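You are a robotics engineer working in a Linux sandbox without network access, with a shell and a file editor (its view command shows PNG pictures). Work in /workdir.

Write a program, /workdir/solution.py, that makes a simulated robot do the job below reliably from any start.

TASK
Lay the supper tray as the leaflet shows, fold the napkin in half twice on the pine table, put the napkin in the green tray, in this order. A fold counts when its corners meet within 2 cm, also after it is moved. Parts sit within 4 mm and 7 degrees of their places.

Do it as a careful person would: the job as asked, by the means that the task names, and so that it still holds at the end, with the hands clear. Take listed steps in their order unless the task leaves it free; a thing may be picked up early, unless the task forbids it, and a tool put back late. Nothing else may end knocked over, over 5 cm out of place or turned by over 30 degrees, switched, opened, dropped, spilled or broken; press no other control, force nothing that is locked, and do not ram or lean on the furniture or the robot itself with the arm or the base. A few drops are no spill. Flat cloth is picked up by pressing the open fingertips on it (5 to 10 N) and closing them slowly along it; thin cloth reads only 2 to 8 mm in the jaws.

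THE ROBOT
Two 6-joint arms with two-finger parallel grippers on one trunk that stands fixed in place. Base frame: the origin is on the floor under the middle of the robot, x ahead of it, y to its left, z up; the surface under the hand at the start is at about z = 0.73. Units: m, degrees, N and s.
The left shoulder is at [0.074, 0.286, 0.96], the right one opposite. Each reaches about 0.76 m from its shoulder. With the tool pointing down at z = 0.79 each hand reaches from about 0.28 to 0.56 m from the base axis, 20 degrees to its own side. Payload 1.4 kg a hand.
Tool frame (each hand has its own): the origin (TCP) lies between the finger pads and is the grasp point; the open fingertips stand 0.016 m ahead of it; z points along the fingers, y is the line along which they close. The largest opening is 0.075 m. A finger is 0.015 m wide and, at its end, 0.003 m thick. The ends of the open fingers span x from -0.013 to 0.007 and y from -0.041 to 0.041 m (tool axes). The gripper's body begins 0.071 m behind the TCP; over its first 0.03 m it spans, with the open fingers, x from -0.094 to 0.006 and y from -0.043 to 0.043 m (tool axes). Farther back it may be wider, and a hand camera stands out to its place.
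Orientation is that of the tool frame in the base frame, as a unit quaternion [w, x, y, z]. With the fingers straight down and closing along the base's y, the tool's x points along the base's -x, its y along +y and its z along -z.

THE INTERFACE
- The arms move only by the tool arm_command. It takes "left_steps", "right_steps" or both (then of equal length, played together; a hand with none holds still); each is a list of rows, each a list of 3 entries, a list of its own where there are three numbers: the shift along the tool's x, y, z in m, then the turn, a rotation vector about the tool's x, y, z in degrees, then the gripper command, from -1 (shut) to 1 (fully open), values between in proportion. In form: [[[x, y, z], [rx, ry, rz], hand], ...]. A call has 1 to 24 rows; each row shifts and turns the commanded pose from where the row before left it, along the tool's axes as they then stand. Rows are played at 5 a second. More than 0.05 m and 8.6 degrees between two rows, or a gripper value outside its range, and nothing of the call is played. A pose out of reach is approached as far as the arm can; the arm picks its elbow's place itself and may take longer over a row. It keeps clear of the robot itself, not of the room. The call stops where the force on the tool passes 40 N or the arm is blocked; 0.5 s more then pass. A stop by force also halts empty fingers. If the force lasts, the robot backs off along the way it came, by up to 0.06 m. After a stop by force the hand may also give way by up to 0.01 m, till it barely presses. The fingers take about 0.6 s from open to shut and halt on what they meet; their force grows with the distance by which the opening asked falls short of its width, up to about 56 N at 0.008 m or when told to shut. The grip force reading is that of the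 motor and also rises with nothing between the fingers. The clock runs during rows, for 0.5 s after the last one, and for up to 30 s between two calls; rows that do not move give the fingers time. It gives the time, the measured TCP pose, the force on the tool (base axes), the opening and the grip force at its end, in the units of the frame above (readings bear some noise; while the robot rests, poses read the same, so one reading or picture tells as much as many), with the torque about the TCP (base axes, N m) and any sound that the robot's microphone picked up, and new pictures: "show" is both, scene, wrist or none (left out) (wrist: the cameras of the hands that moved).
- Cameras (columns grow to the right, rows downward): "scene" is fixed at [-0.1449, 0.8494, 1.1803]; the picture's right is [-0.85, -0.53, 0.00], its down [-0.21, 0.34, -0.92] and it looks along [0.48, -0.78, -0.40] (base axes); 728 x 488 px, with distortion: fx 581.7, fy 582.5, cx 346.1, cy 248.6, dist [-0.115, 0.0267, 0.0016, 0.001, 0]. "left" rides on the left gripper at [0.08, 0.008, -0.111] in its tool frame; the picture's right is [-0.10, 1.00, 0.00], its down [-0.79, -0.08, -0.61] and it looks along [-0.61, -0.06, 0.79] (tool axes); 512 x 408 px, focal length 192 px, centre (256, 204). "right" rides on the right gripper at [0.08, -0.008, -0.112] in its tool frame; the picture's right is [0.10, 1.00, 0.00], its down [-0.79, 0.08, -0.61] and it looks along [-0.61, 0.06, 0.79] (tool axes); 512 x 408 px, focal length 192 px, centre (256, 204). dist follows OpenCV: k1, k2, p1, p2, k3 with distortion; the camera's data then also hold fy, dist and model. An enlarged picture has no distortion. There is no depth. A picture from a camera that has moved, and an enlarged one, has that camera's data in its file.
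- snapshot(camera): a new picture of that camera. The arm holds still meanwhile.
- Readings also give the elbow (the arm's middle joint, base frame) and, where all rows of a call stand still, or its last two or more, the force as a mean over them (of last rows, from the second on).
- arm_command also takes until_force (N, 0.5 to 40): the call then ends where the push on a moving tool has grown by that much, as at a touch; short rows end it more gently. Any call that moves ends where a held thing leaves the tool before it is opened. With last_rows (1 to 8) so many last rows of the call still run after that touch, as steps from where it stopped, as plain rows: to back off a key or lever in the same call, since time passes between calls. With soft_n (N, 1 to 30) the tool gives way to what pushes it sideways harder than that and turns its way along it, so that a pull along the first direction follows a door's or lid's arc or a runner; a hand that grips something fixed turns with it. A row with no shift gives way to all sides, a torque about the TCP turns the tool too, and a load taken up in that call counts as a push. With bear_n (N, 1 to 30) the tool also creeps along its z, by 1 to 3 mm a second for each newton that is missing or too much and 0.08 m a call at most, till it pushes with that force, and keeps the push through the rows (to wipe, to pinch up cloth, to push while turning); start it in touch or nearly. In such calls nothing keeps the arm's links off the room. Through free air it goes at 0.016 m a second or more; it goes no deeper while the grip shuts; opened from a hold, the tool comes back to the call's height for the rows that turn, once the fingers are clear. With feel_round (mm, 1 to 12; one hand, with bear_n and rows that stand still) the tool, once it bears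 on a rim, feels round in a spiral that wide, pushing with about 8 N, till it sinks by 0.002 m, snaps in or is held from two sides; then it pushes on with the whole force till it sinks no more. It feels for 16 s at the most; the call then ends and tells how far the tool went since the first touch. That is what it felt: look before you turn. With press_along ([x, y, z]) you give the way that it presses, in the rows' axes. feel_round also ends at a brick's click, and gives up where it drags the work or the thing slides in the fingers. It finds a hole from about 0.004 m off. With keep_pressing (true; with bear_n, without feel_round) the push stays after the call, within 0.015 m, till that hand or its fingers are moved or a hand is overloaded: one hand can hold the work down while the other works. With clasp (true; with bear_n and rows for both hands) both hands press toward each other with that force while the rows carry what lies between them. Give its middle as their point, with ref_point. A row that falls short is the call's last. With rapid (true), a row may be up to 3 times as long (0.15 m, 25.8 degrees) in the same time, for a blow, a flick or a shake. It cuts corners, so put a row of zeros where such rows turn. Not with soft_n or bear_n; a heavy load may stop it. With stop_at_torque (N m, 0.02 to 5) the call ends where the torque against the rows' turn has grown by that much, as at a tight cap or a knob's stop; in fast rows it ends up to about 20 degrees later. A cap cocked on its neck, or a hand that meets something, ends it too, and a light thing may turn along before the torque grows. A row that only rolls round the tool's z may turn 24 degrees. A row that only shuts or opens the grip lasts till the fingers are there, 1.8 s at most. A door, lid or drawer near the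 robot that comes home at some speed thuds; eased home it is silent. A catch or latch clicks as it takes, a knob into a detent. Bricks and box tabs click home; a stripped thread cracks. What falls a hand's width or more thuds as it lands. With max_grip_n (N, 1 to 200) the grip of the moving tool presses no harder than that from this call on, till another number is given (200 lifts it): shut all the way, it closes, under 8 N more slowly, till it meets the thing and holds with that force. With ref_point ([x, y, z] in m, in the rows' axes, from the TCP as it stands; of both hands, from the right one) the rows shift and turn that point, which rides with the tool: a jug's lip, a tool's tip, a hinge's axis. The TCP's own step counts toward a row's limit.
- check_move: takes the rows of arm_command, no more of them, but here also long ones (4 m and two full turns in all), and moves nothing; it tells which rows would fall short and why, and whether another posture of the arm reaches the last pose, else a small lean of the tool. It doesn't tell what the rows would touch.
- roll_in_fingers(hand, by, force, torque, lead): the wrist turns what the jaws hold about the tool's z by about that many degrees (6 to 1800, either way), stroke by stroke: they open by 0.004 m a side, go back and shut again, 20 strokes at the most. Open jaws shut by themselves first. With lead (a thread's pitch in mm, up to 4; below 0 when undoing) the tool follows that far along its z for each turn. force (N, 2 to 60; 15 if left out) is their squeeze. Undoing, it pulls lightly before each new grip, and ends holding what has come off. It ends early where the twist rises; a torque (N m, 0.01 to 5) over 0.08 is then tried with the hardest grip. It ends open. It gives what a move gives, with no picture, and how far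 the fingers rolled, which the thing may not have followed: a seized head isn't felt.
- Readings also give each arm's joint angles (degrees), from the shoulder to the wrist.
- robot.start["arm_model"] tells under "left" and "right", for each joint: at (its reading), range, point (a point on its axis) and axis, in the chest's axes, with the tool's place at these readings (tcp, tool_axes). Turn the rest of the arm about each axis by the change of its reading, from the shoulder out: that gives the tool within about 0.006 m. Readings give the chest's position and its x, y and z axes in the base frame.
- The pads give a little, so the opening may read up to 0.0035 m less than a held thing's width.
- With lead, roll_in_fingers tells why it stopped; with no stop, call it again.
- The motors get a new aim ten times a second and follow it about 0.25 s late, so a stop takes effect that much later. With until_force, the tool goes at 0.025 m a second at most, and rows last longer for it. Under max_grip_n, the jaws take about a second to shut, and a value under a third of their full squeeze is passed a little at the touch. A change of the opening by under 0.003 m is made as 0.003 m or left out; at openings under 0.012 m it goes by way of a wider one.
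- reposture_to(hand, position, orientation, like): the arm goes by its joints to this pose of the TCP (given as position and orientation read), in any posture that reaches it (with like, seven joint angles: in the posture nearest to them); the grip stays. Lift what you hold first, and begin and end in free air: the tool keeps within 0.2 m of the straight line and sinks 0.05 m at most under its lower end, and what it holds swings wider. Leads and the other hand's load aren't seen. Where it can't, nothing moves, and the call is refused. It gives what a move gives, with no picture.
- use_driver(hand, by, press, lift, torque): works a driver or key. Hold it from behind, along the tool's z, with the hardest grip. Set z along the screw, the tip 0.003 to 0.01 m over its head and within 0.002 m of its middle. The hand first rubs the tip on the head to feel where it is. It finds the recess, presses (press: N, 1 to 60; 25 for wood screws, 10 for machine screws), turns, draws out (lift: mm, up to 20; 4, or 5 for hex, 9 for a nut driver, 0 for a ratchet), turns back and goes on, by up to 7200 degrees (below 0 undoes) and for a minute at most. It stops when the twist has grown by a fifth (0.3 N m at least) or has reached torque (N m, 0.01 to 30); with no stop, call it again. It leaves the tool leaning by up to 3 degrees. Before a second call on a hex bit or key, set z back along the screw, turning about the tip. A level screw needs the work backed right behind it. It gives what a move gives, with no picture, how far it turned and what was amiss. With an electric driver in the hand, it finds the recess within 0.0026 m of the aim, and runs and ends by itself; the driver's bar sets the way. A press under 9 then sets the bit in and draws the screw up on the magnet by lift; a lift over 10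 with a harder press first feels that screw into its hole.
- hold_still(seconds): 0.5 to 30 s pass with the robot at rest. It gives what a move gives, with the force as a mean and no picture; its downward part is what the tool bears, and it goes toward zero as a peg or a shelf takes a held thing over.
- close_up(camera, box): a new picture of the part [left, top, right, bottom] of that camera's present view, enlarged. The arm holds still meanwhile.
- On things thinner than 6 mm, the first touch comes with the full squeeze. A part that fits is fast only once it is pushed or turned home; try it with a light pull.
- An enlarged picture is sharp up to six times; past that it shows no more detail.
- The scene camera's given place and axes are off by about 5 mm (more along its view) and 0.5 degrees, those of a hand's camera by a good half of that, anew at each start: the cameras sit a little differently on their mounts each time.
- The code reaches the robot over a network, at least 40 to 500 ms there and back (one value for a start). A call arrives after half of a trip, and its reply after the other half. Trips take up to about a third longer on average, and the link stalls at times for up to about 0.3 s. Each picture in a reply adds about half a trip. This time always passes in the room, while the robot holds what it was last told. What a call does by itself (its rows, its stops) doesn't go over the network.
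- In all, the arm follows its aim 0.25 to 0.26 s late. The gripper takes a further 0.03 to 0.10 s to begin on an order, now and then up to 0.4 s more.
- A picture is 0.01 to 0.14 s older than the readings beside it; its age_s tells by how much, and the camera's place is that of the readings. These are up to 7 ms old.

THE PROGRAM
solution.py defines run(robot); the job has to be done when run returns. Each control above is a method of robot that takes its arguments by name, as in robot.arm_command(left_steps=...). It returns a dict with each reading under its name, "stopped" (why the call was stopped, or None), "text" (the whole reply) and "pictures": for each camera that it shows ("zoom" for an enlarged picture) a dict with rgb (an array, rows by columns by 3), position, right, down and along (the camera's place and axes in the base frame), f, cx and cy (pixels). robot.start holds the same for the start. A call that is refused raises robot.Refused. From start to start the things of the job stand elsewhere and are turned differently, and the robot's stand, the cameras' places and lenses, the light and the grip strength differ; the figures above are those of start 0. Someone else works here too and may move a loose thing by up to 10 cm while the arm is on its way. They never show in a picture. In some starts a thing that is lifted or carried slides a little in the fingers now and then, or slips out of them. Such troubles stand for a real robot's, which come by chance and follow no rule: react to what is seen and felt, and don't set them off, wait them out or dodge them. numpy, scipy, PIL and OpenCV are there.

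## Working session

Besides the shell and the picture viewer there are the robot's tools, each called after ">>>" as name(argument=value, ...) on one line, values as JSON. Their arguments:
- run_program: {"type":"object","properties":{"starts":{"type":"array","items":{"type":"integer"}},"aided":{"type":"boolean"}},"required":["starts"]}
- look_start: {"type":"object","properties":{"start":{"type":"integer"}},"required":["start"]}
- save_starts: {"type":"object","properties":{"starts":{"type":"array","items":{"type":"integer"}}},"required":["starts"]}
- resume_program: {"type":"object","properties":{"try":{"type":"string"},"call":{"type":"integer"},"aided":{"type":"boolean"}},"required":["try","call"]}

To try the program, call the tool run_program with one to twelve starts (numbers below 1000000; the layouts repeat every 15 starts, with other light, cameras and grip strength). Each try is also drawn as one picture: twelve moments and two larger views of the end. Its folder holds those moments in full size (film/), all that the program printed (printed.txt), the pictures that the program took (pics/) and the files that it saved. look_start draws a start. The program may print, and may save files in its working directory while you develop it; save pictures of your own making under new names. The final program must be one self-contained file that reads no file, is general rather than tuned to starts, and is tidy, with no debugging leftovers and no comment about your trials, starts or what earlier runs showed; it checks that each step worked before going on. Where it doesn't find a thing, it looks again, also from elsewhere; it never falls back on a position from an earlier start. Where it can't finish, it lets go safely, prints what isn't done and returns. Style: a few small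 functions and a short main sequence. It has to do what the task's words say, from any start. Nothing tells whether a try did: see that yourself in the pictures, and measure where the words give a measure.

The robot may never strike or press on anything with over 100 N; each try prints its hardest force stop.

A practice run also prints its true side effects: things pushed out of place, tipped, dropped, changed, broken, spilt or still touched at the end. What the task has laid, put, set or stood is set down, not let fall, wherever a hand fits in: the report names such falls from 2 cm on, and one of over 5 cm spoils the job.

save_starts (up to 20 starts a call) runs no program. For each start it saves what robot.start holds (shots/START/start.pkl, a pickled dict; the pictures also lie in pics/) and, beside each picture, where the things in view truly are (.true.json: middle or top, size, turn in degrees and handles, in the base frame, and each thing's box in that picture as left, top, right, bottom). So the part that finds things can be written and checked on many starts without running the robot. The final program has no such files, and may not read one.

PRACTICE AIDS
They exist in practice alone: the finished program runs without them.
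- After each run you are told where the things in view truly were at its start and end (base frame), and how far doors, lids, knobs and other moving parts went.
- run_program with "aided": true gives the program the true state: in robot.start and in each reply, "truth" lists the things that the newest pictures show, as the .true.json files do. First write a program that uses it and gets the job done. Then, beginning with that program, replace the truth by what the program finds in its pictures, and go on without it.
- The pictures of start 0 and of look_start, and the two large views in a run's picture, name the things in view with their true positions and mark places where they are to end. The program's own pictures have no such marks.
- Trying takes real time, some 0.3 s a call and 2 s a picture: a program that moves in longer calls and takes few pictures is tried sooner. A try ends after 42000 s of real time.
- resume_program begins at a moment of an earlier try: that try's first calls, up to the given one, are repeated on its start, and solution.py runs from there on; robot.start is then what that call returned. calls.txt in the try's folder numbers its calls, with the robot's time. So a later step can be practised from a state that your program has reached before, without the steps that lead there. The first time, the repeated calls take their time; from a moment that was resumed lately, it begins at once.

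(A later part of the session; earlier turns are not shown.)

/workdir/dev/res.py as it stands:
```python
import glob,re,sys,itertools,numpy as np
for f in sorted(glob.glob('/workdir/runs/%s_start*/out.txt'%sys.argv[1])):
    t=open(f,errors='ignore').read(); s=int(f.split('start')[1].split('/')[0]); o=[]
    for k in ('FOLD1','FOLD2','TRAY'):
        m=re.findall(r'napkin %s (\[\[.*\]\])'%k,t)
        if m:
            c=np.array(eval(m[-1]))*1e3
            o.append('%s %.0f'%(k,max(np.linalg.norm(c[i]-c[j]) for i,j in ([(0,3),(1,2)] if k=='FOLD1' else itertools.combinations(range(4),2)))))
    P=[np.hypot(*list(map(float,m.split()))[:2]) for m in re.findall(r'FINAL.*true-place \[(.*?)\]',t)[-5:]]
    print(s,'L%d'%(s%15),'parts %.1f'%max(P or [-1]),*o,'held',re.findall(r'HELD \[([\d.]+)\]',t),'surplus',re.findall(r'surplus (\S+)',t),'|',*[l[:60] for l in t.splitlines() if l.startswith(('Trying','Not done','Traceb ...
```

>>> run_program(starts=[649,652,655,647,650,654,658,653,664,667,670,662], aided=true)

```text
start 649: the program ran to its end; ended at 567 s after 357 calls; force stops 0; side effects: none; picture: runs/122_start649/film.png
truly, at the start (base frame, m): rice bowl middle [0.593, -0.245, 0.757], turned -170.0 degrees; relish dish middle [0.555, -0.375, 0.743], turned 107.0 degrees; tea cup middle [0.656, -0.368, 0.759], turned 129.0 degrees; long chopstick middle [0.318, -0.061, 0.747], turned 112.0 degrees; long chopstick middle [0.354, -0.047, 0.747], turned 112.0 degrees; napkin middle [0.572, -0.002, 0.731], its own corners [[0.726, -0.18, 0.731], [0.748, 0.142, 0.731], [0.426, 0.169, 0.735], [0.405, -0.153, 0.731]], 100% lying open; pine table top [0.648, -0.06, 0.73], turned 90.0 degrees; basket top [0.424, 0.273, 0.735], turned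 -80.0 degrees; chopstick stand middle [0.336, -0.054, 0.736], turned -68.0 degrees; supper tray middle [0.383, -0.335, 0.742], turned -90.0 degrees; green tray middle [0.424, 0.273, 0.745], turned -80.0 degrees
truly, at the end (base frame, m): rice bowl middle [0.405, -0.257, 0.762], turned -169.0 degrees; relish dish middle [0.414, -0.354, 0.748], turned 107.0 degrees; tea cup middle [0.414, -0.43, 0.764], turned 115.0 degrees; long chopstick middle [0.321, -0.336, 0.753], turned 90.0 degrees; long chopstick middle [0.331, -0.336, 0.753], turned 90.0 degrees; napkin middle [0.417, 0.281, 0.739], its own corners [[0.508, 0.213, 0.736], [0.505, 0.215, 0.738], [0.503, 0.224, 0.739], [0.5, 0.219, 0.736]], 27% lying open; pine table top [0.648, -0.06, 0.73], turned 90.0 degrees; basket top [0.425, 0.273, 0.735], turned -80.0 degrees; chopstick stand middle [0.336, -0.054, 0.736], turned -68.0 degrees; green tray middle [0.425, 0.273, 0.745], turned -80.0 degrees; supper tray middle [0.383, -0.335, 0.742], turned -90.0 degrees

start 652: the program ran to its end; ended at 423 s after 352 calls; force stops 0; side effects: none; picture: runs/122_start652/film.png
truly, at the start (base frame, m): rice bowl middle [0.62, -0.2, 0.757], turned -170.0 degrees; relish dish middle [0.544, -0.357, 0.743], turned 109.0 degrees; tea cup middle [0.695, -0.385, 0.759], turned 22.0 degrees; long chopstick middle [0.29, 0.008, 0.747], turned 87.0 degrees; long chopstick middle [0.328, 0.005, 0.747], turned 87.0 degrees; napkin middle [0.507, 0.036, 0.731], its own corners [[0.673, -0.132, 0.731], [0.672, 0.191, 0.731], [0.351, 0.195, 0.735], [0.35, -0.124, 0.731]], 100% lying open; pine table top [0.648, -0.01, 0.73], turned 90.0 degrees; basket top [0.482, 0.301, 0.735], turned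 -89.0 degrees; supper tray middle [0.383, -0.285, 0.742], turned -90.0 degrees; chopstick stand middle [0.309, 0.006, 0.736], turned -93.0 degrees; green tray middle [0.482, 0.301, 0.745], turned -89.0 degrees
truly, at the end (base frame, m): rice bowl middle [0.404, -0.207, 0.762], turned 177.0 degrees; relish dish middle [0.413, -0.303, 0.748], turned 109.0 degrees; tea cup middle [0.414, -0.378, 0.764], turned -7.0 degrees; long chopstick middle [0.321, -0.284, 0.753], turned 90.0 degrees; long chopstick middle [0.332, -0.285, 0.753], turned 90.0 degrees; napkin middle [0.479, 0.322, 0.739], its own corners [[0.559, 0.242, 0.737], [0.559, 0.245, 0.738], [0.558, 0.256, 0.739], [0.555, 0.25, 0.736]], 26% lying open; pine table top [0.648, -0.01, 0.73], turned 90.0 degrees; basket top [0.482, 0.301, 0.735], turned -89.0 degrees; chopstick stand middle [0.309, 0.006, 0.736], turned -93.0 degrees; supper tray middle [0.383, -0.285, 0.742], turned -90.0 degrees; green tray middle [0.482, 0.301, 0.745], turned -89.0 degrees

start 655: the program ran to its end; ended at 470 s after 370 calls; force stops 0; side effects: none; picture: runs/122_start655/film.png
truly, at the start (base frame, m): rice bowl middle [0.601, -0.277, 0.757], turned 127.0 degrees; relish dish middle [0.547, -0.458, 0.743], turned 118.0 degrees; tea cup middle [0.65, -0.457, 0.759], turned 7.0 degrees; long chopstick middle [0.338, -0.084, 0.747], turned 94.0 degrees; long chopstick middle [0.376, -0.081, 0.747], turned 94.0 degrees; napkin middle [0.521, -0.045, 0.735], its own corners [[0.669, -0.227, 0.731], [0.698, 0.095, 0.731], [0.385, 0.123, 0.751], [0.356, -0.188, 0.741]], 100% lying open; pine table top [0.648, -0.11, 0.73], turned 90.0 degrees; basket top [0.413, 0.197, 0.735], turned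 -92.0 degrees; chopstick stand middle [0.357, -0.082, 0.736], turned -86.0 degrees; green tray middle [0.413, 0.197, 0.745], turned -92.0 degrees; supper tray middle [0.383, -0.385, 0.742], turned -90.0 degrees
truly, at the end (base frame, m): rice bowl middle [0.405, -0.308, 0.762], turned 130.0 degrees; relish dish middle [0.414, -0.403, 0.748], turned 72.0 degrees; tea cup middle [0.412, -0.479, 0.764], turned 7.0 degrees; long chopstick middle [0.322, -0.387, 0.753], turned 90.0 degrees; long chopstick middle [0.331, -0.386, 0.753], turned 90.0 degrees; napkin middle [0.408, 0.198, 0.738], its own corners [[0.484, 0.111, 0.736], [0.484, 0.113, 0.739], [0.45, 0.107, 0.736], [0.485, 0.135, 0.736]], 28% lying open; pine table top [0.648, -0.11, 0.73], turned 90.0 degrees; basket top [0.413, 0.197, 0.735], turned -92.0 degrees; chopstick stand middle [0.357, -0.082, 0.736], turned -86.0 degrees; green tray middle [0.413, 0.197, 0.745], turned -92.0 degrees; supper tray middle [0.383, -0.385, 0.742], turned -90.0 degrees

start 647: the program ran to its end; ended at 429 s after 323 calls; force stops 0; side effects: none; picture: runs/122_start647/film.png
truly, at the start (base frame, m): rice bowl middle [0.527, -0.211, 0.757], turned 98.0 degrees; relish dish middle [0.48, -0.416, 0.743], turned 88.0 degrees; tea cup middle [0.563, -0.382, 0.759], turned 96.0 degrees; long chopstick middle [0.27, -0.046, 0.747], turned 100.0 degrees; long chopstick middle [0.308, -0.04, 0.747], turned 100.0 degrees; napkin middle [0.457, 0.002, 0.736], its own corners [[0.628, -0.159, 0.731], [0.611, 0.164, 0.732], [0.297, 0.149, 0.75], [0.314, -0.163, 0.755]], 98% lying open; pine table top [0.598, -0.06, 0.73], turned 90.0 degrees; basket top [0.368, 0.228, 0.735], turned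 -87.0 degrees; chopstick stand middle [0.289, -0.043, 0.736], turned -80.0 degrees; supper tray middle [0.333, -0.335, 0.742], turned -90.0 degrees; green tray middle [0.368, 0.228, 0.745], turned -87.0 degrees
truly, at the end (base frame, m): rice bowl middle [0.356, -0.256, 0.762], turned 100.0 degrees; relish dish middle [0.363, -0.352, 0.748], turned 89.0 degrees; tea cup middle [0.362, -0.43, 0.764], turned 96.0 degrees; long chopstick middle [0.273, -0.336, 0.752], turned 90.0 degrees; long chopstick middle [0.282, -0.336, 0.753], turned 90.0 degrees; napkin middle [0.361, 0.237, 0.738], its own corners [[0.45, 0.166, 0.736], [0.448, 0.168, 0.738], [0.442, 0.175, 0.739], [0.44, 0.172, 0.736]], 27% lying open; pine table top [0.598, -0.06, 0.73], turned 90.0 degrees; basket top [0.368, 0.228, 0.735], turned -87.0 degrees; supper tray middle [0.333, -0.335, 0.742], turned -90.0 degrees; chopstick stand middle [0.289, -0.043, 0.736], turned -80.0 degrees; green tray middle [0.368, 0.228, 0.745], turned -87.0 degrees

start 650: the program ran to its end; ended at 455 s after 312 calls; force stops 0; side effects: none; picture: runs/122_start650/film.png
truly, at the start (base frame, m): rice bowl middle [0.551, -0.182, 0.757], turned -3.0 degrees; relish dish middle [0.693, -0.255, 0.743], turned -23.0 degrees; tea cup middle [0.689, -0.398, 0.759], turned 164.0 degrees; long chopstick middle [0.317, 0.026, 0.747], turned 75.0 degrees; long chopstick middle [0.354, 0.016, 0.747], turned 75.0 degrees; napkin middle [0.565, 0.021, 0.73], its own corners [[0.734, -0.143, 0.731], [0.727, 0.179, 0.731], [0.404, 0.177, 0.731], [0.412, -0.144, 0.731]], 100% lying open; pine table top [0.648, -0.01, 0.73], turned 90.0 degrees; basket top [0.406, 0.296, 0.735], turned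 -75.0 degrees; chopstick stand middle [0.335, 0.021, 0.736], turned -105.0 degrees; supper tray middle [0.383, -0.285, 0.742], turned -90.0 degrees; green tray middle [0.406, 0.296, 0.745], turned -75.0 degrees
truly, at the end (base frame, m): rice bowl middle [0.406, -0.207, 0.762], turned -1.0 degrees; relish dish middle [0.411, -0.302, 0.748], turned 37.0 degrees; tea cup middle [0.411, -0.377, 0.764], turned 132.0 degrees; long chopstick middle [0.33, -0.285, 0.753], turned 90.0 degrees; long chopstick middle [0.32, -0.285, 0.753], turned 90.0 degrees; napkin middle [0.399, 0.312, 0.739], its own corners [[0.493, 0.249, 0.736], [0.492, 0.251, 0.737], [0.492, 0.266, 0.739], [0.487, 0.258, 0.736]], 27% lying open; pine table top [0.648, -0.01, 0.73], turned 90.0 degrees; basket top [0.406, 0.296, 0.735], turned -75.0 degrees; chopstick stand middle [0.335, 0.021, 0.736], turned -105.0 degrees; supper tray middle [0.383, -0.285, 0.742], turned -90.0 degrees; green tray middle [0.406, 0.296, 0.745], turned -75.0 degrees

start 654: the program ran to its end; ended at 473 s after 369 calls; force stops 0; side effects: none; picture: runs/122_start654/film.png
truly, at the start (base frame, m): rice bowl middle [0.616, -0.17, 0.757], turned 131.0 degrees; relish dish middle [0.693, -0.307, 0.743], turned 80.0 degrees; tea cup middle [0.561, -0.358, 0.759], turned -165.0 degrees; long chopstick middle [0.319, 0.01, 0.747], turned 93.0 degrees; long chopstick middle [0.357, 0.012, 0.747], turned 93.0 degrees; napkin middle [0.54, 0.046, 0.732], its own corners [[0.688, -0.137, 0.731], [0.719, 0.184, 0.731], [0.404, 0.191, 0.768], [0.368, -0.093, 0.734]], 100% lying open; pine table top [0.648, -0.01, 0.73], turned 90.0 degrees; basket top [0.452, 0.296, 0.735], turned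 -90.0 degrees; chopstick stand middle [0.338, 0.011, 0.736], turned -87.0 degrees; supper tray middle [0.383, -0.285, 0.742], turned -90.0 degrees; green tray middle [0.452, 0.296, 0.745], turned -90.0 degrees
truly, at the end (base frame, m): rice bowl middle [0.406, -0.208, 0.762], turned 135.0 degrees; relish dish middle [0.413, -0.302, 0.748], turned 123.0 degrees; tea cup middle [0.413, -0.38, 0.764], turned -164.0 degrees; long chopstick middle [0.323, -0.285, 0.753], turned 90.0 degrees; long chopstick middle [0.332, -0.285, 0.753], turned 90.0 degrees; napkin middle [0.448, 0.302, 0.739], its own corners [[0.532, 0.221, 0.736], [0.523, 0.224, 0.738], [0.519, 0.235, 0.748], [0.524, 0.232, 0.736]], 27% lying open; pine table top [0.648, -0.01, 0.73], turned 90.0 degrees; basket top [0.453, 0.304, 0.735], turned -91.0 degrees; chopstick stand middle [0.338, 0.011, 0.736], turned -87.0 degrees; supper tray middle [0.383, -0.285, 0.742], turned -90.0 degrees; green tray middle [0.453, 0.304, 0.745], turned -91.0 degrees

start 658: the program ran to its end; ended at 874 s after 517 calls; force stops 0; side effects: none; picture: runs/122_start658/film.png
truly, at the start (base frame, m): rice bowl middle [0.527, -0.175, 0.757], turned 95.0 degrees; relish dish middle [0.569, -0.304, 0.743], turned 71.0 degrees; tea cup middle [0.519, -0.417, 0.759], turned -30.0 degrees; long chopstick middle [0.225, 0.083, 0.747], turned 114.0 degrees; long chopstick middle [0.26, 0.098, 0.747], turned 114.0 degrees; napkin middle [0.453, 0.034, 0.731], its own corners [[0.646, -0.102, 0.731], [0.589, 0.216, 0.731], [0.271, 0.164, 0.731], [0.328, -0.147, 0.741]], 100% lying open; pine table top [0.548, -0.01, 0.73], turned 90.0 degrees; basket top [0.353, 0.321, 0.735], turned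 -91.0 degrees; chopstick stand middle [0.242, 0.091, 0.736], turned -66.0 degrees; supper tray middle [0.283, -0.285, 0.742], turned -90.0 degrees; green tray middle [0.353, 0.321, 0.745], turned -91.0 degrees
truly, at the end (base frame, m): rice bowl middle [0.306, -0.206, 0.762], turned 97.0 degrees; relish dish middle [0.311, -0.303, 0.748], turned 86.0 degrees; tea cup middle [0.314, -0.379, 0.764], turned -29.0 degrees; long chopstick middle [0.221, -0.285, 0.753], turned 90.0 degrees; long chopstick middle [0.232, -0.285, 0.753], turned 90.0 degrees; napkin middle [0.35, 0.305, 0.74], its own corners [[0.432, 0.23, 0.737], [0.424, 0.219, 0.746], [0.42, 0.242, 0.74], [0.429, 0.24, 0.736]], 27% lying open; pine table top [0.548, -0.01, 0.73], turned 90.0 degrees; basket top [0.353, 0.321, 0.735], turned -91.0 degrees; chopstick stand middle [0.242, 0.091, 0.736], turned -66.0 degrees; supper tray middle [0.283, -0.285, 0.742], turned -90.0 degrees; green tray middle [0.353, 0.321, 0.745], turned -91.0 degrees

start 653: the program ran to its end; ended at 468 s after 324 calls; force stops 0; side effects: none; picture: runs/122_start653/film.png
truly, at the start (base frame, m): rice bowl middle [0.533, -0.195, 0.757], turned -135.0 degrees; relish dish middle [0.445, -0.322, 0.743], turned 145.0 degrees; tea cup middle [0.55, -0.338, 0.759], turned -26.0 degrees; long chopstick middle [0.235, 0.055, 0.747], turned 88.0 degrees; long chopstick middle [0.273, 0.053, 0.747], turned 88.0 degrees; napkin middle [0.487, 0.024, 0.731], its own corners [[0.653, -0.145, 0.731], [0.654, 0.178, 0.731], [0.331, 0.186, 0.731], [0.33, -0.137, 0.731]], 100% lying open; pine table top [0.548, -0.01, 0.73], turned 90.0 degrees; basket top [0.354, 0.319, 0.735], turned -100.0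 degrees; chopstick stand middle [0.254, 0.054, 0.736], turned -92.0 degrees; supper tray middle [0.283, -0.285, 0.742], turned -90.0 degrees; green tray middle [0.354, 0.319, 0.745], turned -100.0 degrees
truly, at the end (base frame, m): rice bowl middle [0.306, -0.208, 0.762], turned -133.0 degrees; relish dish middle [0.315, -0.303, 0.748], turned -94.0 degrees; tea cup middle [0.313, -0.379, 0.764], turned -26.0 degrees; long chopstick middle [0.222, -0.285, 0.753], turned 90.0 degrees; long chopstick middle [0.231, -0.285, 0.753], turned 91.0 degrees; napkin middle [0.358, 0.317, 0.738], its own corners [[0.428, 0.23, 0.737], [0.43, 0.236, 0.738], [0.431, 0.243, 0.739], [0.427, 0.239, 0.736]], 27% lying open; pine table top [0.548, -0.01, 0.73], turned 90.0 degrees; basket top [0.354, 0.319, 0.735], turned -100.0 degrees; chopstick stand middle [0.254, 0.054, 0.736], turned -92.0 degrees; supper tray middle [0.283, -0.285, 0.742], turned -90.0 degrees; green tray middle [0.354, 0.319, 0.745], turned -100.0 degrees

start 664: the program ran to its end; ended at 805 s after 486 calls; force stops 0; side effects: none; picture: runs/122_start664/film.png
truly, at the start (base frame, m): rice bowl middle [0.593, -0.245, 0.757], turned -170.0 degrees; relish dish middle [0.555, -0.375, 0.743], turned 107.0 degrees; tea cup middle [0.656, -0.368, 0.759], turned 129.0 degrees; long chopstick middle [0.318, -0.061, 0.747], turned 112.0 degrees; long chopstick middle [0.354, -0.047, 0.747], turned 112.0 degrees; napkin middle [0.572, -0.002, 0.731], its own corners [[0.726, -0.18, 0.731], [0.748, 0.142, 0.731], [0.426, 0.169, 0.735], [0.405, -0.153, 0.731]], 100% lying open; pine table top [0.648, -0.06, 0.73], turned 90.0 degrees; basket top [0.424, 0.273, 0.735],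 turned -80.0 degrees; supper tray middle [0.383, -0.335, 0.742], turned -90.0 degrees; chopstick stand middle [0.336, -0.054, 0.736], turned -68.0 degrees; green tray middle [0.424, 0.273, 0.745], turned -80.0 degrees
truly, at the end (base frame, m): rice bowl middle [0.404, -0.256, 0.762], turned -168.0 degrees; relish dish middle [0.413, -0.353, 0.748], turned 107.0 degrees; tea cup middle [0.411, -0.428, 0.764], turned 108.0 degrees; long chopstick middle [0.321, -0.335, 0.753], turned 90.0 degrees; long chopstick middle [0.331, -0.336, 0.753], turned 90.0 degrees; napkin middle [0.42, 0.285, 0.739], its own corners [[0.506, 0.215, 0.737], [0.503, 0.217, 0.738], [0.508, 0.23, 0.741], [0.502, 0.221, 0.736]], 27% lying open; pine table top [0.648, -0.06, 0.73], turned 90.0 degrees; basket top [0.425, 0.27, 0.735], turned -78.0 degrees; chopstick stand middle [0.336, -0.054, 0.736], turned -68.0 degrees; green tray middle [0.425, 0.27, 0.745], turned -78.0 degrees; supper tray middle [0.383, -0.335, 0.742], turned -90.0 degrees

start 667: the program ran to its end; ended at 426 s after 310 calls; force stops 0; side effects: none; picture: runs/122_start667/film.png
truly, at the start (base frame, m): rice bowl middle [0.62, -0.2, 0.757], turned -170.0 degrees; relish dish middle [0.544, -0.357, 0.743], turned 109.0 degrees; tea cup middle [0.695, -0.385, 0.759], turned 22.0 degrees; long chopstick middle [0.29, 0.008, 0.747], turned 87.0 degrees; long chopstick middle [0.328, 0.005, 0.747], turned 87.0 degrees; napkin middle [0.507, 0.036, 0.731], its own corners [[0.673, -0.132, 0.731], [0.672, 0.191, 0.731], [0.351, 0.195, 0.735], [0.35, -0.124, 0.731]], 100% lying open; pine table top [0.648, -0.01, 0.73], turned 90.0 degrees; basket top [0.482, 0.301, 0.735],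 turned -89.0 degrees; chopstick stand middle [0.309, 0.006, 0.736], turned -93.0 degrees; supper tray middle [0.383, -0.285, 0.742], turned -90.0 degrees; green tray middle [0.482, 0.301, 0.745], turned -89.0 degrees
truly, at the end (base frame, m): rice bowl middle [0.406, -0.207, 0.762], turned -169.0 degrees; relish dish middle [0.412, -0.301, 0.748], turned 110.0 degrees; tea cup middle [0.413, -0.377, 0.764], turned 7.0 degrees; long chopstick middle [0.322, -0.285, 0.753], turned 90.0 degrees; long chopstick middle [0.331, -0.285, 0.753], turned 90.0 degrees; napkin middle [0.478, 0.312, 0.739], its own corners [[0.556, 0.232, 0.736], [0.56, 0.236, 0.737], [0.562, 0.25, 0.739], [0.553, 0.244, 0.736]], 27% lying open; pine table top [0.648, -0.01, 0.73], turned 90.0 degrees; basket top [0.482, 0.301, 0.735], turned -89.0 degrees; supper tray middle [0.383, -0.285, 0.742], turned -90.0 degrees; chopstick stand middle [0.309, 0.006, 0.736], turned -93.0 degrees; green tray middle [0.482, 0.301, 0.745], turned -89.0 degrees

start 670: the program ran to its end; ended at 258 s after 185 calls; force stops 0; side effects: none; picture: runs/122_start670/film.png
truly, at the start (base frame, m): rice bowl middle [0.601, -0.277, 0.757], turned 127.0 degrees; relish dish middle [0.547, -0.458, 0.743], turned 118.0 degrees; tea cup middle [0.65, -0.457, 0.759], turned 7.0 degrees; long chopstick middle [0.338, -0.084, 0.747], turned 94.0 degrees; long chopstick middle [0.376, -0.081, 0.747], turned 94.0 degrees; napkin middle [0.521, -0.045, 0.735], its own corners [[0.669, -0.227, 0.731], [0.698, 0.095, 0.731], [0.385, 0.123, 0.751], [0.356, -0.188, 0.741]], 100% lying open; pine table top [0.648, -0.11, 0.73], turned 90.0 degrees; basket top [0.413, 0.197, 0.735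], turned -92.0 degrees; supper tray middle [0.383, -0.385, 0.742], turned -90.0 degrees; chopstick stand middle [0.357, -0.082, 0.736], turned -86.0 degrees; green tray middle [0.413, 0.197, 0.745], turned -92.0 degrees
truly, at the end (base frame, m): rice bowl middle [0.405, -0.308, 0.762], turned 131.0 degrees; relish dish middle [0.412, -0.402, 0.748], turned 104.0 degrees; tea cup middle [0.394, -0.479, 0.769], turned 24.0 degrees; long chopstick middle [0.338, -0.084, 0.747], turned 94.0 degrees; long chopstick middle [0.376, -0.081, 0.747], turned 94.0 degrees; napkin middle [0.521, -0.045, 0.735], its own corners [[0.669, -0.227, 0.731], [0.698, 0.095, 0.731], [0.385, 0.123, 0.751], [0.356, -0.188, 0.741]], 100% lying open; pine table top [0.648, -0.11, 0.73], turned 90.0 degrees; basket top [0.413, 0.197, 0.735], turned -92.0 degrees; supper tray middle [0.383, -0.385, 0.742], turned -90.0 degrees; green tray middle [0.413, 0.197, 0.745], turned -92.0 degrees; chopstick stand middle [0.357, -0.082, 0.736], turned -86.0 degrees

start 662: the program ran to its end; ended at 431 s after 311 calls; force stops 0; side effects: none; picture: runs/122_start662/film.png
truly, at the start (base frame, m): rice bowl middle [0.527, -0.211, 0.757], turned 98.0 degrees; relish dish middle [0.48, -0.416, 0.743], turned 88.0 degrees; tea cup middle [0.563, -0.382, 0.759], turned 96.0 degrees; long chopstick middle [0.27, -0.046, 0.747], turned 100.0 degrees; long chopstick middle [0.308, -0.04, 0.747], turned 100.0 degrees; napkin middle [0.457, 0.002, 0.736], its own corners [[0.628, -0.159, 0.731], [0.611, 0.164, 0.732], [0.297, 0.149, 0.75], [0.314, -0.163, 0.755]], 98% lying open; pine table top [0.598, -0.06, 0.73], turned 90.0 degrees; basket top [0.368, 0.228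, 0.735], turned -87.0 degrees; supper tray middle [0.333, -0.335, 0.742], turned -90.0 degrees; chopstick stand middle [0.289, -0.043, 0.736], turned -80.0 degrees; green tray middle [0.368, 0.228, 0.745], turned -87.0 degrees
truly, at the end (base frame, m): rice bowl middle [0.356, -0.258, 0.762], turned 98.0 degrees; relish dish middle [0.363, -0.353, 0.748], turned 88.0 degrees; tea cup middle [0.363, -0.43, 0.764], turned 96.0 degrees; long chopstick middle [0.271, -0.336, 0.753], turned 90.0 degrees; long chopstick middle [0.283, -0.335, 0.753], turned 90.0 degrees; napkin middle [0.362, 0.233, 0.738], its own corners [[0.45, 0.162, 0.736], [0.448, 0.162, 0.738], [0.443, 0.17, 0.739], [0.444, 0.17, 0.736]], 27% lying open; pine table top [0.598, -0.06, 0.73], turned 90.0 degrees; basket top [0.368, 0.228, 0.735], turned -87.0 degrees; green tray middle [0.368, 0.228, 0.745], turned -87.0 degrees; supper tray middle [0.333, -0.335, 0.742], turned -90.0 degrees; chopstick stand middle [0.289, -0.043, 0.736], turned -80.0 degrees
```

```bash
cd /workdir/dev; python3 res.py 122 | cut -c1-220; python3 t138.py 122
```

```text
647 L2 parts 1.4 FOLD1 11 FOLD2 15 TRAY 12 held ['2.9'] surplus ['0.0'] | Trying the first fold again: its middle line was missed
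649 L4 parts 2.2 FOLD1 9 FOLD2 11 TRAY 12 held ['2.2'] surplus ['0.0'] | Trying the first fold again: the napkin is rucked
650 L5 parts 3.0 FOLD1 6 FOLD2 14 TRAY 17 held ['2.6'] surplus ['0.0'] |
652 L7 parts 1.5 FOLD1 7 FOLD2 10 TRAY 14 held ['3.1'] surplus ['0.0'] | Trying the rice bowl again: a move was stopped: stopped in r Trying the tea cup again: the tea cup is no longer there
653 L8 parts 2.0 FOLD1 8 FOLD2 9 TRAY 13 held ['8.6', '2.2'] surplus ['0.0'] | Trying the relish dish again: the relish dish is no longer t
654 L9 parts 1.1 FOLD1 16 FOLD2 20 TRAY 23 held ['7.7', '3.3'] surplus ['0.0'] | Trying the relish dish again: the relish dish is no longer t
655 L10 parts 2.2 FOLD1 42 FOLD2 38 TRAY 45 held ['2.0', '2.0'] surplus ['0.0'] | Trying the relish dish again: the relish dish is no longer t
658 L13 parts 2.0 FOLD1 10 FOLD2 22 TRAY 24 held ['2.4'] surplus ['0.0'] | Trying again: the fingers do not get hold of the fold Trying again: a pose is out of reach Trying again: the fingers do not get hold of the fold
662 L2 parts 1.4 FOLD1 14 FOLD2 15 TRAY 11 held ['2.4'] surplus ['0.0'] |
664 L4 parts 2.2 FOLD1 8 FOLD2 15 TRAY 16 held ['1.8', '2.4'] surplus ['0.0'] | Trying the tea cup again: the tea cup is no longer there Trying the first fold again: its middle line was missed Trying the first fold again
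667 L7 parts 2.2 FOLD1 8 FOLD2 16 TRAY 19 held ['2.6'] surplus ['0.0'] |
670 L10 parts -1.0 held [] surplus [] | Trying the tea cup again: a move was stopped: stopped in row Trying the tea cup again: the fingers did not get round the  Not done: laying the tray, the first fold, the second fold
122_647 L2  F2 15 end 12 c0 (  8  -7) c1 (  7 -14) c2 (  2  -2) slide  5 sur 0.0 2.9@6.2
122_649 L4  F2 11 end 12 c0 (  7  -6) c1 (  3 -11) c2 (  1  -1) slide 12 sur 0.0 2.2@5.0
122_650 L5  F2 14 end 17 c0 (  4  -8) c1 (  5 -10) c2 (  8   4) slide 12 sur 0.0 2.6@4.5
122_652 L7  F2 10 end 14 c0 (  5  -7) c1 (  4  -8) c2 (  2   2) slide 10 sur 0.0 3.1@5.0
122_653 L8  F2  9 end 13 c0 (  0  -9) c1 (  3  -8) c2 (  3  -3) slide  5 sur 0.0 8.6@6.8 2.2@6.5
122_654 L9  F2 20 end 23 c0 (  8 -13) c1 ( -1 -15) c2 ( -7  -6) slide 11 sur 0.0 7.7@4.7 3.3@5.0
122_655 L10 F2 38 end 45 c0 ( -2 -19) c1 ( -2 -19) c2 (-33 -19) slide 17 sur 0.0 2.0@4.9 2.0@5.8
122_658 L13 F2 22 end 24 c0 (  3 -10) c1 ( -4 -18) c2 (-17 -14) slide 10 sur 0.0 2.4@7.6
122_662 L2  F2 15 end 11 c0 (  5  -6) c1 (  4 -14) c2 (  1  -5) slide  6 sur 0.0 2.4@6.5
122_664 L4  F2 15 end 16 c0 (  7  -8) c1 (  3 -14) c2 (  8  -1) slide 14 sur 0.0 1.8@5.0 2.4@6.6
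122_667 L7  F2 16 end 19 c0 (  2 -10) c1 (  8 -14) c2 (  7  -2) slide  8 sur 0.0 2.6@6.0
10 [  5.   -8.2   3.2 -12.5   0.7  -2.9] [2.6 2.  3.2 3.1 7.1 4.7]
```

```bash
cd /workdir; ls; ls runs | tail -20; cat runs/122_start670/out.txt | head -80
```

```text
__pycache__
dev
pics
runs
shots
solution.py
src
start0
115_start619
115_start634
116_start427
117_start634
118_start604
119_start427
120_start634
121_start604
122_start647
122_start649
122_start650
122_start652
122_start653
122_start654
122_start655
122_start658
122_start662
122_start664
122_start667
122_start670
   find tray [ 0.832  0.368 -0.382  0.   ]
   fit r tray 285 285 285 0.11 arm [ 1.4 -0.1  1.2] [-0.1 -4.3 -0.1] at [ 0.3872 -0.3816  0.73  ] [-0.   0.  -0.3]
   wall -0.1983924624811388
   find green tray [0.917 0.402 0.222 0.   ]
   fit l green tray 41 41 41 0.0 arm [ 0.4  0.1 -0.1] [ 0.7 -1.2  0.3] at [0.4016 0.224  0.73  ] [-0.   0.  -2.7]
   find tray [ 0.74   0.388 -0.354  0.   ]
   fit l tray 287 287 287 0.12 arm [-0.7 -2.4  4.7] [-1.1 -1.  -1.9] at [ 0.3883 -0.3788  0.73  ] [-0.   0.  -0.1]
#1 t=5.1 {'show': 'wrist'}  l13 [0.33  0.276 0.926] F[0.0, -0.4, 0.1] o=74.9 g=0 r13 [ 0.3   -0.286  0.932] F[0.5, -0.6, -0.9] o=74.9 g=0
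   find tray [ 0.857  0.386 -0.378  0.   ]
   fit r tray 247 247 247 0.12 arm [ 1.2 -0.6 -0.5] [-0.3  0.  -0.1] at [ 0.3871 -0.3787  0.73  ] [-0.   0.  -0.2]
   wall -0.19725839654214872
   find green tray [0.903 0.412 0.204 0.   ]
   fit l green tray 64 51 51 0.11 arm [ 1.6  2.6 -2.7] [ 0.1 -0.6  0.8] at [0.4071 0.2097 0.73  ] [ 0.   0.  -2.1]
   find tray [ 0.261  0.864 -0.296  8.   ]
#2 t=10.6 {'show': 'wrist'}  l13 [0.379 0.272 0.896] F[0.9, 0.7, 0.6] o=74.9 g=0 r13 [ 0.351 -0.212  0.879] F[0.2, 0.1, 0.5] o=74.9 g=0
   find tray [ 0.809  0.396 -0.378  0.   ]
   fit r tray 234 234 234 0.12 arm [-2.6 -0.6  0.5] [0.3 0.3 0. ] at [ 0.3909 -0.3776  0.73  ] [-0.   0.   0.9]
   wall -0.15841719608229793
   find green tray [0.933 0.412 0.212 0.   ]
   fit l green tray 68 68 68 0.1 arm [-1.7  2.7  2.2] [ 0.2 -0.1 -0.1] at [0.4081 0.2115 0.73  ] [-0.   0.  -1.7]
   find tray [ 0.   0.1 -0.7 40. ]
#3 t=16.2 {'show': 'wrist'}  l15 [ 0.355 -0.078  0.9  ] F[1.2, -0.4, -0.2] o=74.9 g=0 r15 [ 0.445 -0.323  0.93 ] F[0.2, 0.2, 0.6] o=74.9 g=0
   find tray [ 0.88   0.392 -0.382  0.   ]
   fit r tray 239 239 239 0.11 arm [-0.4  1.2 -2.7] [ 0.1  0.  -0.3] at [ 0.3904 -0.3782  0.73  ] [-0.  -0.   0.6]
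   wall -0.19779776613760391
   find green tray [ 0.151  0.422  0.128 40.   ]
   find tray [ 0.768  0.386 -0.384  0.   ]
   fit l tray 274 274 274 0.23 arm [ 2.7  0.6 -1.5] [0.3 0.  0.1] at [ 0.389 -0.378  0.73 ] [-0.  -0.   0.5]
#4 t=22.0 {'show': 'wrist'}  l15 [0.397 0.275 0.874] F[0.9, -0.4, 0.1] o=74.9 g=0 r15 [ 0.374 -0.303  0.877] F[0.4, 0.1, 0.1] o=74.9 g=0
   find tray [ 0.722  0.396 -0.364  8.   ]
   fit r tray 151 151 151 0.11 arm [1.5 1.7 0.5] [-0.3  0.1 -0.1] at [ 0.3887 -0.3782  0.73  ] [-0.  -0.   0.5]
   wall -0.15782812529697
   find green tray [0.883 0.416 0.206 0.   ]
   fit l green tray 62 45 45 0.11 arm [-2.   3.3 -0.7] [ 0.1 -0.1 -0.3] at [0.4105 0.2096 0.73  ] [-0.   0.  -2.1]
   find tray [0.005 0.788 0.004 0.   ]
   fingers [-0.3  0.3  0.5 -0.3]
   fingers [-0.1 -0.1  0.1 -0. ]
#5 t=27.2 {'show': 'wrist'}  l12 [0.367 0.065 1.023] F[-0.8, 1.2, -0.5] o=74.9 g=0 r12 [ 0.366 -0.243  1.027] F[0.3, -0.4, -0.2] o=74.9 g=0
   fit r tray 224 224 224 0.12 arm [ 1.1 -0.3  0.3] [-0.1 -0.  -0.1] at [ 0.3881 -0.3801  0.73  ] [-0.  -0.   0.4]
   fit r green tray 45 44 44 0.12 arm [-1.3 -0.9  1.6] [ 0.2 -0.   0.2] at [0.4107 0.2073 0.73  ] [-0.   0.  -2.1]
   fit l green tray 48 47 47 0.0 arm [-0.8  0.4 -0.1] [0. 0. 0.] at [0.4109 0.2072 0.73  ] [-0.   0.  -2.1]
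   fit l tray 255 255 255 0.12 arm [0.1 0.1 0.7] [-0.1  0.1 -0. ] at [ 0.3877 -0.3797  0.73  ] [ 0.  -0.   0.4]
   stand [ 0.364  0.358 -0.074  4.   ]
   leaflet [ 0.564  0.76  -0.156  0.   ]
#6 t=33.0   l12 [0.329 0.387 0.924] F[1.3, -0.6, 0.5] o=74.9 g=0
   way 0 0.5 0.0 0.012
#8 t=36.2   r9 [ 0.5   -0.363  0.916] F[-0.2, 0.9, 1.4] o=74.9 g=0
#9 snapshot {'camera': 'right'}
   fit r tray 68 68 68 0.1 arm [-1.6  1.5 -2. ] [ 0.2  0.1 -0.1] at [ 0.3868 -0.3799  0.73  ] [-0.  -0.   0.2]
   spot rice bowl 0.8 0.71 [ 0.604 -0.272]
#10 close_up {'camera': 'right', 'box': [275, 110, 369, 187]}
   fit r rice bowl 48 48 48 0.09 arm [ 0.3  0.1 -0.4] [-0.1  0.1 -0. ] at [ 0.6032 -0.2716  0.7302] [ 0.4 -0.1 -0. ]
   spot relish dish 0.83 0.63 [ 0.55  -0.452]
#11 close_up {'camera': 'right', 'box': [163, 83, 229, 147]}
   fit r relish dish 48 48 48 0.09 arm [-0.1  0.  -0. ] [-0. -0. -0.] at [ 0.5502 -0.4519  0.73  ] [0.2 0.2 0. ]
   spot tea cup 0.36 0.45 [ 0.606 -0.438]
#12 close_up {'camera': 'right', 'box': [184, 121, 248, 185]}
   fit r tea cup 68 23 16 0.66 arm [-0.2 -0.1  0. ] [-0. -0. -0.] at [ 0.6079 -0.4355  0.73  ] [ 0.1  0.2 -0. ]
   fit r tea cup 68 21 16 0.55 arm [-0.1 -0.   0. ] [-0. -0. -0.] at [ 0.6065 -0.4371  0.73  ] [ 0.   0.1 -0. ]
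   way 0 0.5 0.0 0.012
#14 t=41.2   r5 [ 0.593 -0.366  0.908] F[1.9, 0.3, 1.0] o=74.9 g=0
#15 snapshot {'camera': 'right'}
   spot tea cup 0.74 0.11 [ 0.658 -0.452]
#16 close_up {'camera': 'right', 'box': [159, 68, 230, 149]}
   fit r tea cup 74 74 74 0.09 arm [ 0.1 -0.2 -0.6] [ 0.1  0.1 -0. ] at [ 0.655  -0.4496  0.7301] [-0.1 -0.2  0. ]
   off rice bowl [194.3  29.4  -4.9] 0.4
#17 t=44.3   r2 [ 0.595 -0.365  0.908] F[-0.3, 0.2, -0.4] o=30.0 g=0
   plan rice bowl 1.47 tilt 0 spins 90 90
   way 0 0.5 0.0 0.012
#21 t=52.0   r16 [ 0.553 -0.285  0.828] F[-0.2, 0.6, 0.9] o=30.0 g=0
#22 snapshot {'camera': 'right'}
   fit r tray 108 108 107 0.22 arm [ 0.2 -0.1  0.2] [-0.3 -0.2 -0.1] at [ 0.3868 -0.3801  0.73  ] [-0.  -0.   0.2]
#23 close_up {'camera': 'right', 'box': [152, 83, 288, 218]}
   fit r rice bowl 43 43 42 0.06 arm [-0.1 -0.   0.1] [ 0. -0.  0.] at [ 0.6041 -0.2719  0.7301] [ 0.   0.1 -0. ]
#24 t=54.6   r3 [ 0.553 -0.283  0.808] F[-2.9, -0.2, 0.4] o=30.0 g=0
   steer [-1.4 -0.1 -0.3]
#25 close_up {'camera': 'right', 'box': [135, 82, 285, 229]}
   fit r rice bowl 42 40 39 0.08 arm [-0.  -0.   0.1] [ 0. -0. -0.] at [ 0.6043 -0.2718  0.73  ] [-0.   0.1 -0. ]
#26 t=56.7   r3 [ 0.555 -0.283  0.792] F[-1.0, -0.5, 1.0] o=30.0 g=0
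   steer [ 0.7 -0.2  1.2]
```

```bash
cd /workdir; wc -l src/*; cat src/g_laying.py
```

```text
  190 src/a_base.py
  147 src/b_models.py
  305 src/c_seeing.py
  103 src/d_moving.py
  107 src/e_survey.py
  194 src/f_finding.py
  175 src/g_laying.py
  114 src/h_touch.py
  165 src/i_napkin.py
  399 src/j_folding.py
   69 src/k_main.py
 1968 total
# ---------------------------------------------------------------- laying the tray

def holds(name):
    """Ways to hold a thing, as the tilt and the tool's pose in the thing's frame."""
    if name in STICKS:
        return [(tilt, tips_at(np.array([0, -0.017, -0.002]), pointing(90, tilt))) for tilt in (0, -10, 10)]
    vessel, tilts = VESSELS[name], (0, 10, 20, 30, 35, 40, 45, 50)
    if 2 * vessel.radius < WIDE:
        # A tall one can also be taken at arm's length, with the very fingertips.
        grips = [(tilt, 0) for tilt in tilts] + [(55, 0.006), (60, 0.006), (60, 0.011)] * (vessel.height > 0.05)
        return [(tilt, pose((-0.002 - back, 0, 0.7 * vessel.height + 0.006 + 0.45 * back), pointing(0, tilt)))
                for tilt, back in grips]
    return [(tilt, tips_at(np.array([0.0002 * tilt - 0.005, side * (vessel.radius - 0.005), vessel.height - 0.015]),
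                           pointing(0, tilt, -11 * side))) for side in (1, -1) for tilt in tilts]


def plan_grip(arm, name, opening):
    """The tool's poses, in the thing's frame, to take it where it is and to put it on its place."""
    estimate, plans = arm.estimate, []
    # A vessel may be turned about its upright; a chopstick rolls about its length to suit the jaws.
    angles = np.arange(-135, 136, 15) if name in VESSELS else np.arange(0, 41, 5)
    spins = [pose(rotation=turn(np.radians(angle) * np.eye(3)[2 if name in VESSELS else 1])) for angle in angles]
    ends = level(estimate.where(name)), place_of(estimate, name)
    hands = hand_points(opening), hand_points(OPENINGS[name][2])

    def cost(tool, hand):
        gap = clearance(estimate, apply(tool, hand), name)
        room = min(arm.room(tool), arm.room(shifted(tool, HOVER * UP))) if gap > 0.003 else -1
        return 0.01 / min(gap, 0.02) + 8 / min(room, 35) if room > 2 else np.inf

    @functools.cache
    def free(end, spin, hold):
        tool = ends[end] @ spins[spin] @ holds(name)[hold][1]
        return allowed(arm, [shifted(tool, (-0.003, 0, HOVER)), tool], opening)

    turning = np.abs(np.subtract.outer(angles, angles)) / 300 if name in VESSELS else np.add.outer(angles, angles) / 30
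    for k, (tilt, hold) in enumerate(holds(name)):
        costs = np.add.outer(*([cost(end @ spin @ hold, hand) for spin in spins] for end, hand in zip(ends, hands)))
        plans += [(costs[i, j] + turning[i, j] + abs(tilt) / 50, i, j, k)
                  for i, j in np.argwhere(np.isfinite(costs)) if abs(angles[i] - angles[j]) < 170]
    for _, i, j, k in sorted(plans):
        if free(0, i, k) and free(1, j, k):
            TRACE("plan", name, round(_, 2), "tilt", holds(name)[k][0], "spins", angles[i], angles[j])  # DEV
            return spins[i] @ holds(name)[k][1], spins[j] @ holds(name)[k][1]
    raise Failed(f"the {name} can't be reached")


def pick_up(arm, name, hold, opening):
    """Close in on a thing, looking once more just before the fingers reach it, and take it; the hold it got."""
    estimate = arm.estimate

    def above(height):
        return shifted(level(estimate.where(name)) @ hold, height * UP)

    travel(arm, above(HOVER), opening)
    look(arm)
    for heights in ([0.03], [0.012, 0.0]):
        if not measure(arm, name, level(estimate.where(name)), 0.55):    # part of a rim may not stand out
            raise Failed(f"the {name} is no longer there")
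        for height in heights:
            steer({arm: above(height)})
    TRACE("picture", arm, name)  # DEV
    if np.linalg.norm(difference(arm.tool(), above(0))[:3]) > 0.006:
        raise Failed(f"the fingers did not get round the {name}")
    grip([arm], 0.0, 4, max_grip_n=30)
    if not holding(arm):
        raise Failed(f"the fingers missed the {name}")
    # The shutting jaws bring the thing to their middle.
    aside = np.linalg.inv(arm.tool())[1] @ above(0)[:, 3]
    return np.linalg.inv(estimate.where(name)) @ arm.tool() @ pose((0, aside, 0))


def set_down(arm, name, hold, nudge):
    """Carry a thing to its place, see how it lies in the fingers, and lower it till it all but touches."""
    estimate = arm.estimate
    points = np.r_[hand_points(arm.opening), apply(np.linalg.inv(hold), BODIES[name])]
    # A vessel rises on its way, so that it clears the tray's rim even if it hangs low in the fingers.
    end = shifted(place_of(estimate, name) @ hold, 0.012 * (name in VESSELS) * UP)
    path = plan_way(arm, arm.tool(), end, points, (0.026, 0.045, 0.08), name)
    move({arm: path[:1]}, step=0.008)
    move({arm: path[1:]}, step=0.02)
    for heights in ([0.02, 0.015], [0.011, 0.007, 0.003, 0]):
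        view = look(arm)
        if not holding(arm):
            raise Failed(f"the {name} slipped out of the fingers")
        if "tray" not in view.trays and find_tray(view, "tray", False):
            return set_down(arm, name, hold, nudge)
        if measure(arm, name, arm.tool() @ np.linalg.inv(hold)):
            hold = np.linalg.inv(estimate.where(name)) @ arm.tool()
        TRACE("error", arm, name)  # DEV
        for height in heights:
            steer({arm: place_of(estimate, name) @ pose((0, nudge, height)) @ hold})
    TRACE("picture", arm, name)  # DEV
    grip([arm], max(OPENINGS[name][2], arm.opening + 0.0033), 2)
    steer({arm: shifted(arm.tool(), HOVER * UP)})


def let_go(arm):
    """Lower what the hand holds till it touches down, open the fingers and raise the hand."""
    if holding(arm):
        for _ in range(3):
            grip([arm], 0.0, 20, bear_n=3)
        grip([arm], min(WIDE, arm.opening + 0.012), 2)
    if arm.tool()[2, 3] < CLEAR:
        play({arm: [(shifted(arm.aim, height * UP), arm.asked) for height in np.linspace(0.01, 0.06, 6)]})


def offset_of(estimate, name):
    return np.linalg.inv(place_of(estimate, name)) @ estimate.where(name)


def in_place(estimate, name, within, across=1.0):
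    """Whether a thing sits on its place; of a chopstick's offset across its length only that share counts."""
    off = offset_of(estimate, name)
    TRACE("off", name, np.round(off[:3, 3] * 1e3, 1), round(lean_of(off), 1))  # DEV
    if name in VESSELS:    # a vessel that stands level near its ring stands in it
        return np.linalg.norm(off[:3, 3]) < 0.005 and lean_of(off) < 3.5
    return np.hypot(across * off[0, 3], off[1, 3]) < within and abs(yaw_of(off[:3, 0])) < 4


def lay(arm, name, seen=False, nudge=0.0):
    """Put a thing on its place, aiming to the left by the nudge, and try again till it is seen to sit there."""
    estimate = arm.estimate
    for tries in range(7):
        if not seen:
            search(arm, [name])
        if in_place(estimate, name, min(0.003 + 0.0003 * tries, 0.004)):
            return
        beside = name in STICKS and np.linalg.norm(offset_of(estimate, name)[:3, 3]) < 0.04
        opening = OPENINGS[name][2 if beside else 0]
        try:
            grip([arm], opening, 2)    # how near the hand may come to the robot's body depends on it
            take, put = plan_grip(arm, name, opening)
            set_down(arm, name, put @ np.linalg.inv(take) @ pick_up(arm, name, take, opening), nudge)
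            look(arm)
            seen = measure(arm, name, place_of(estimate, name))
        except Failed as trouble:
            print(f"Trying the {name} again: {trouble}")
            let_go(arm)
            seen = False
    raise Failed(f"the {name} is not in its place")


def square_sticks(arm, seen):
    """Close the jaws loosely round both chopsticks, as laying the second one pushes the first aside."""
    middle = np.mean([place_of(arm.estimate, name) for name in STICKS], axis=0)
    apart = min(abs(difference(*map(arm.estimate.where, STICKS))[:3] @ middle[:3, 0]) if seen else np.inf, 0.011)
    grip([arm], 0.034, 2)
    for roll in range(0, 26, 5):
        target = middle @ tips_at(np.array([0.0006, -0.005, -0.004 - 0.00015 * roll]), pointing(90, 0, roll))
        if allowed(arm, [shifted(target, (-0.003, 0, HOVER)), target], arm.asked):
            travel(arm, shifted(target, 0.03 * UP), arm.asked)
            look(arm)
            for height in (0.012, 0.005, 0, 0, 0):
                steer({arm: shifted(target, height * UP)})
                aside = abs(difference(arm.tool(), target)[:3] @ middle[:3, 0])
                if not height and aside < 0.001:
                    break
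            TRACE("NOTE squeeze", round(apart * 1e3, 1), round(aside * 1e3, 1))  # DEV
            grip([arm], apart + 0.0076 + aside, 3)
            TRACE("tips", arm)  # DEV
            grip([arm], 0.03, 2)
            return steer({arm: shifted(target, HOVER * UP)})


def misplaced(arm, within):
    """Look over the tray: the things that are not in their places."""
    estimate = arm.estimate
    travel(arm, estimate.where("tray") @ lookout(0.012, -0.007, 0.18, 25, 0), WIDE)
    look(arm)
    for name in [name for name in PLACES if not measure(arm, name, place_of(estimate, name))]:
        search(arm, [name])
    return [name for name in PLACES if not in_place(estimate, name, within)]
```

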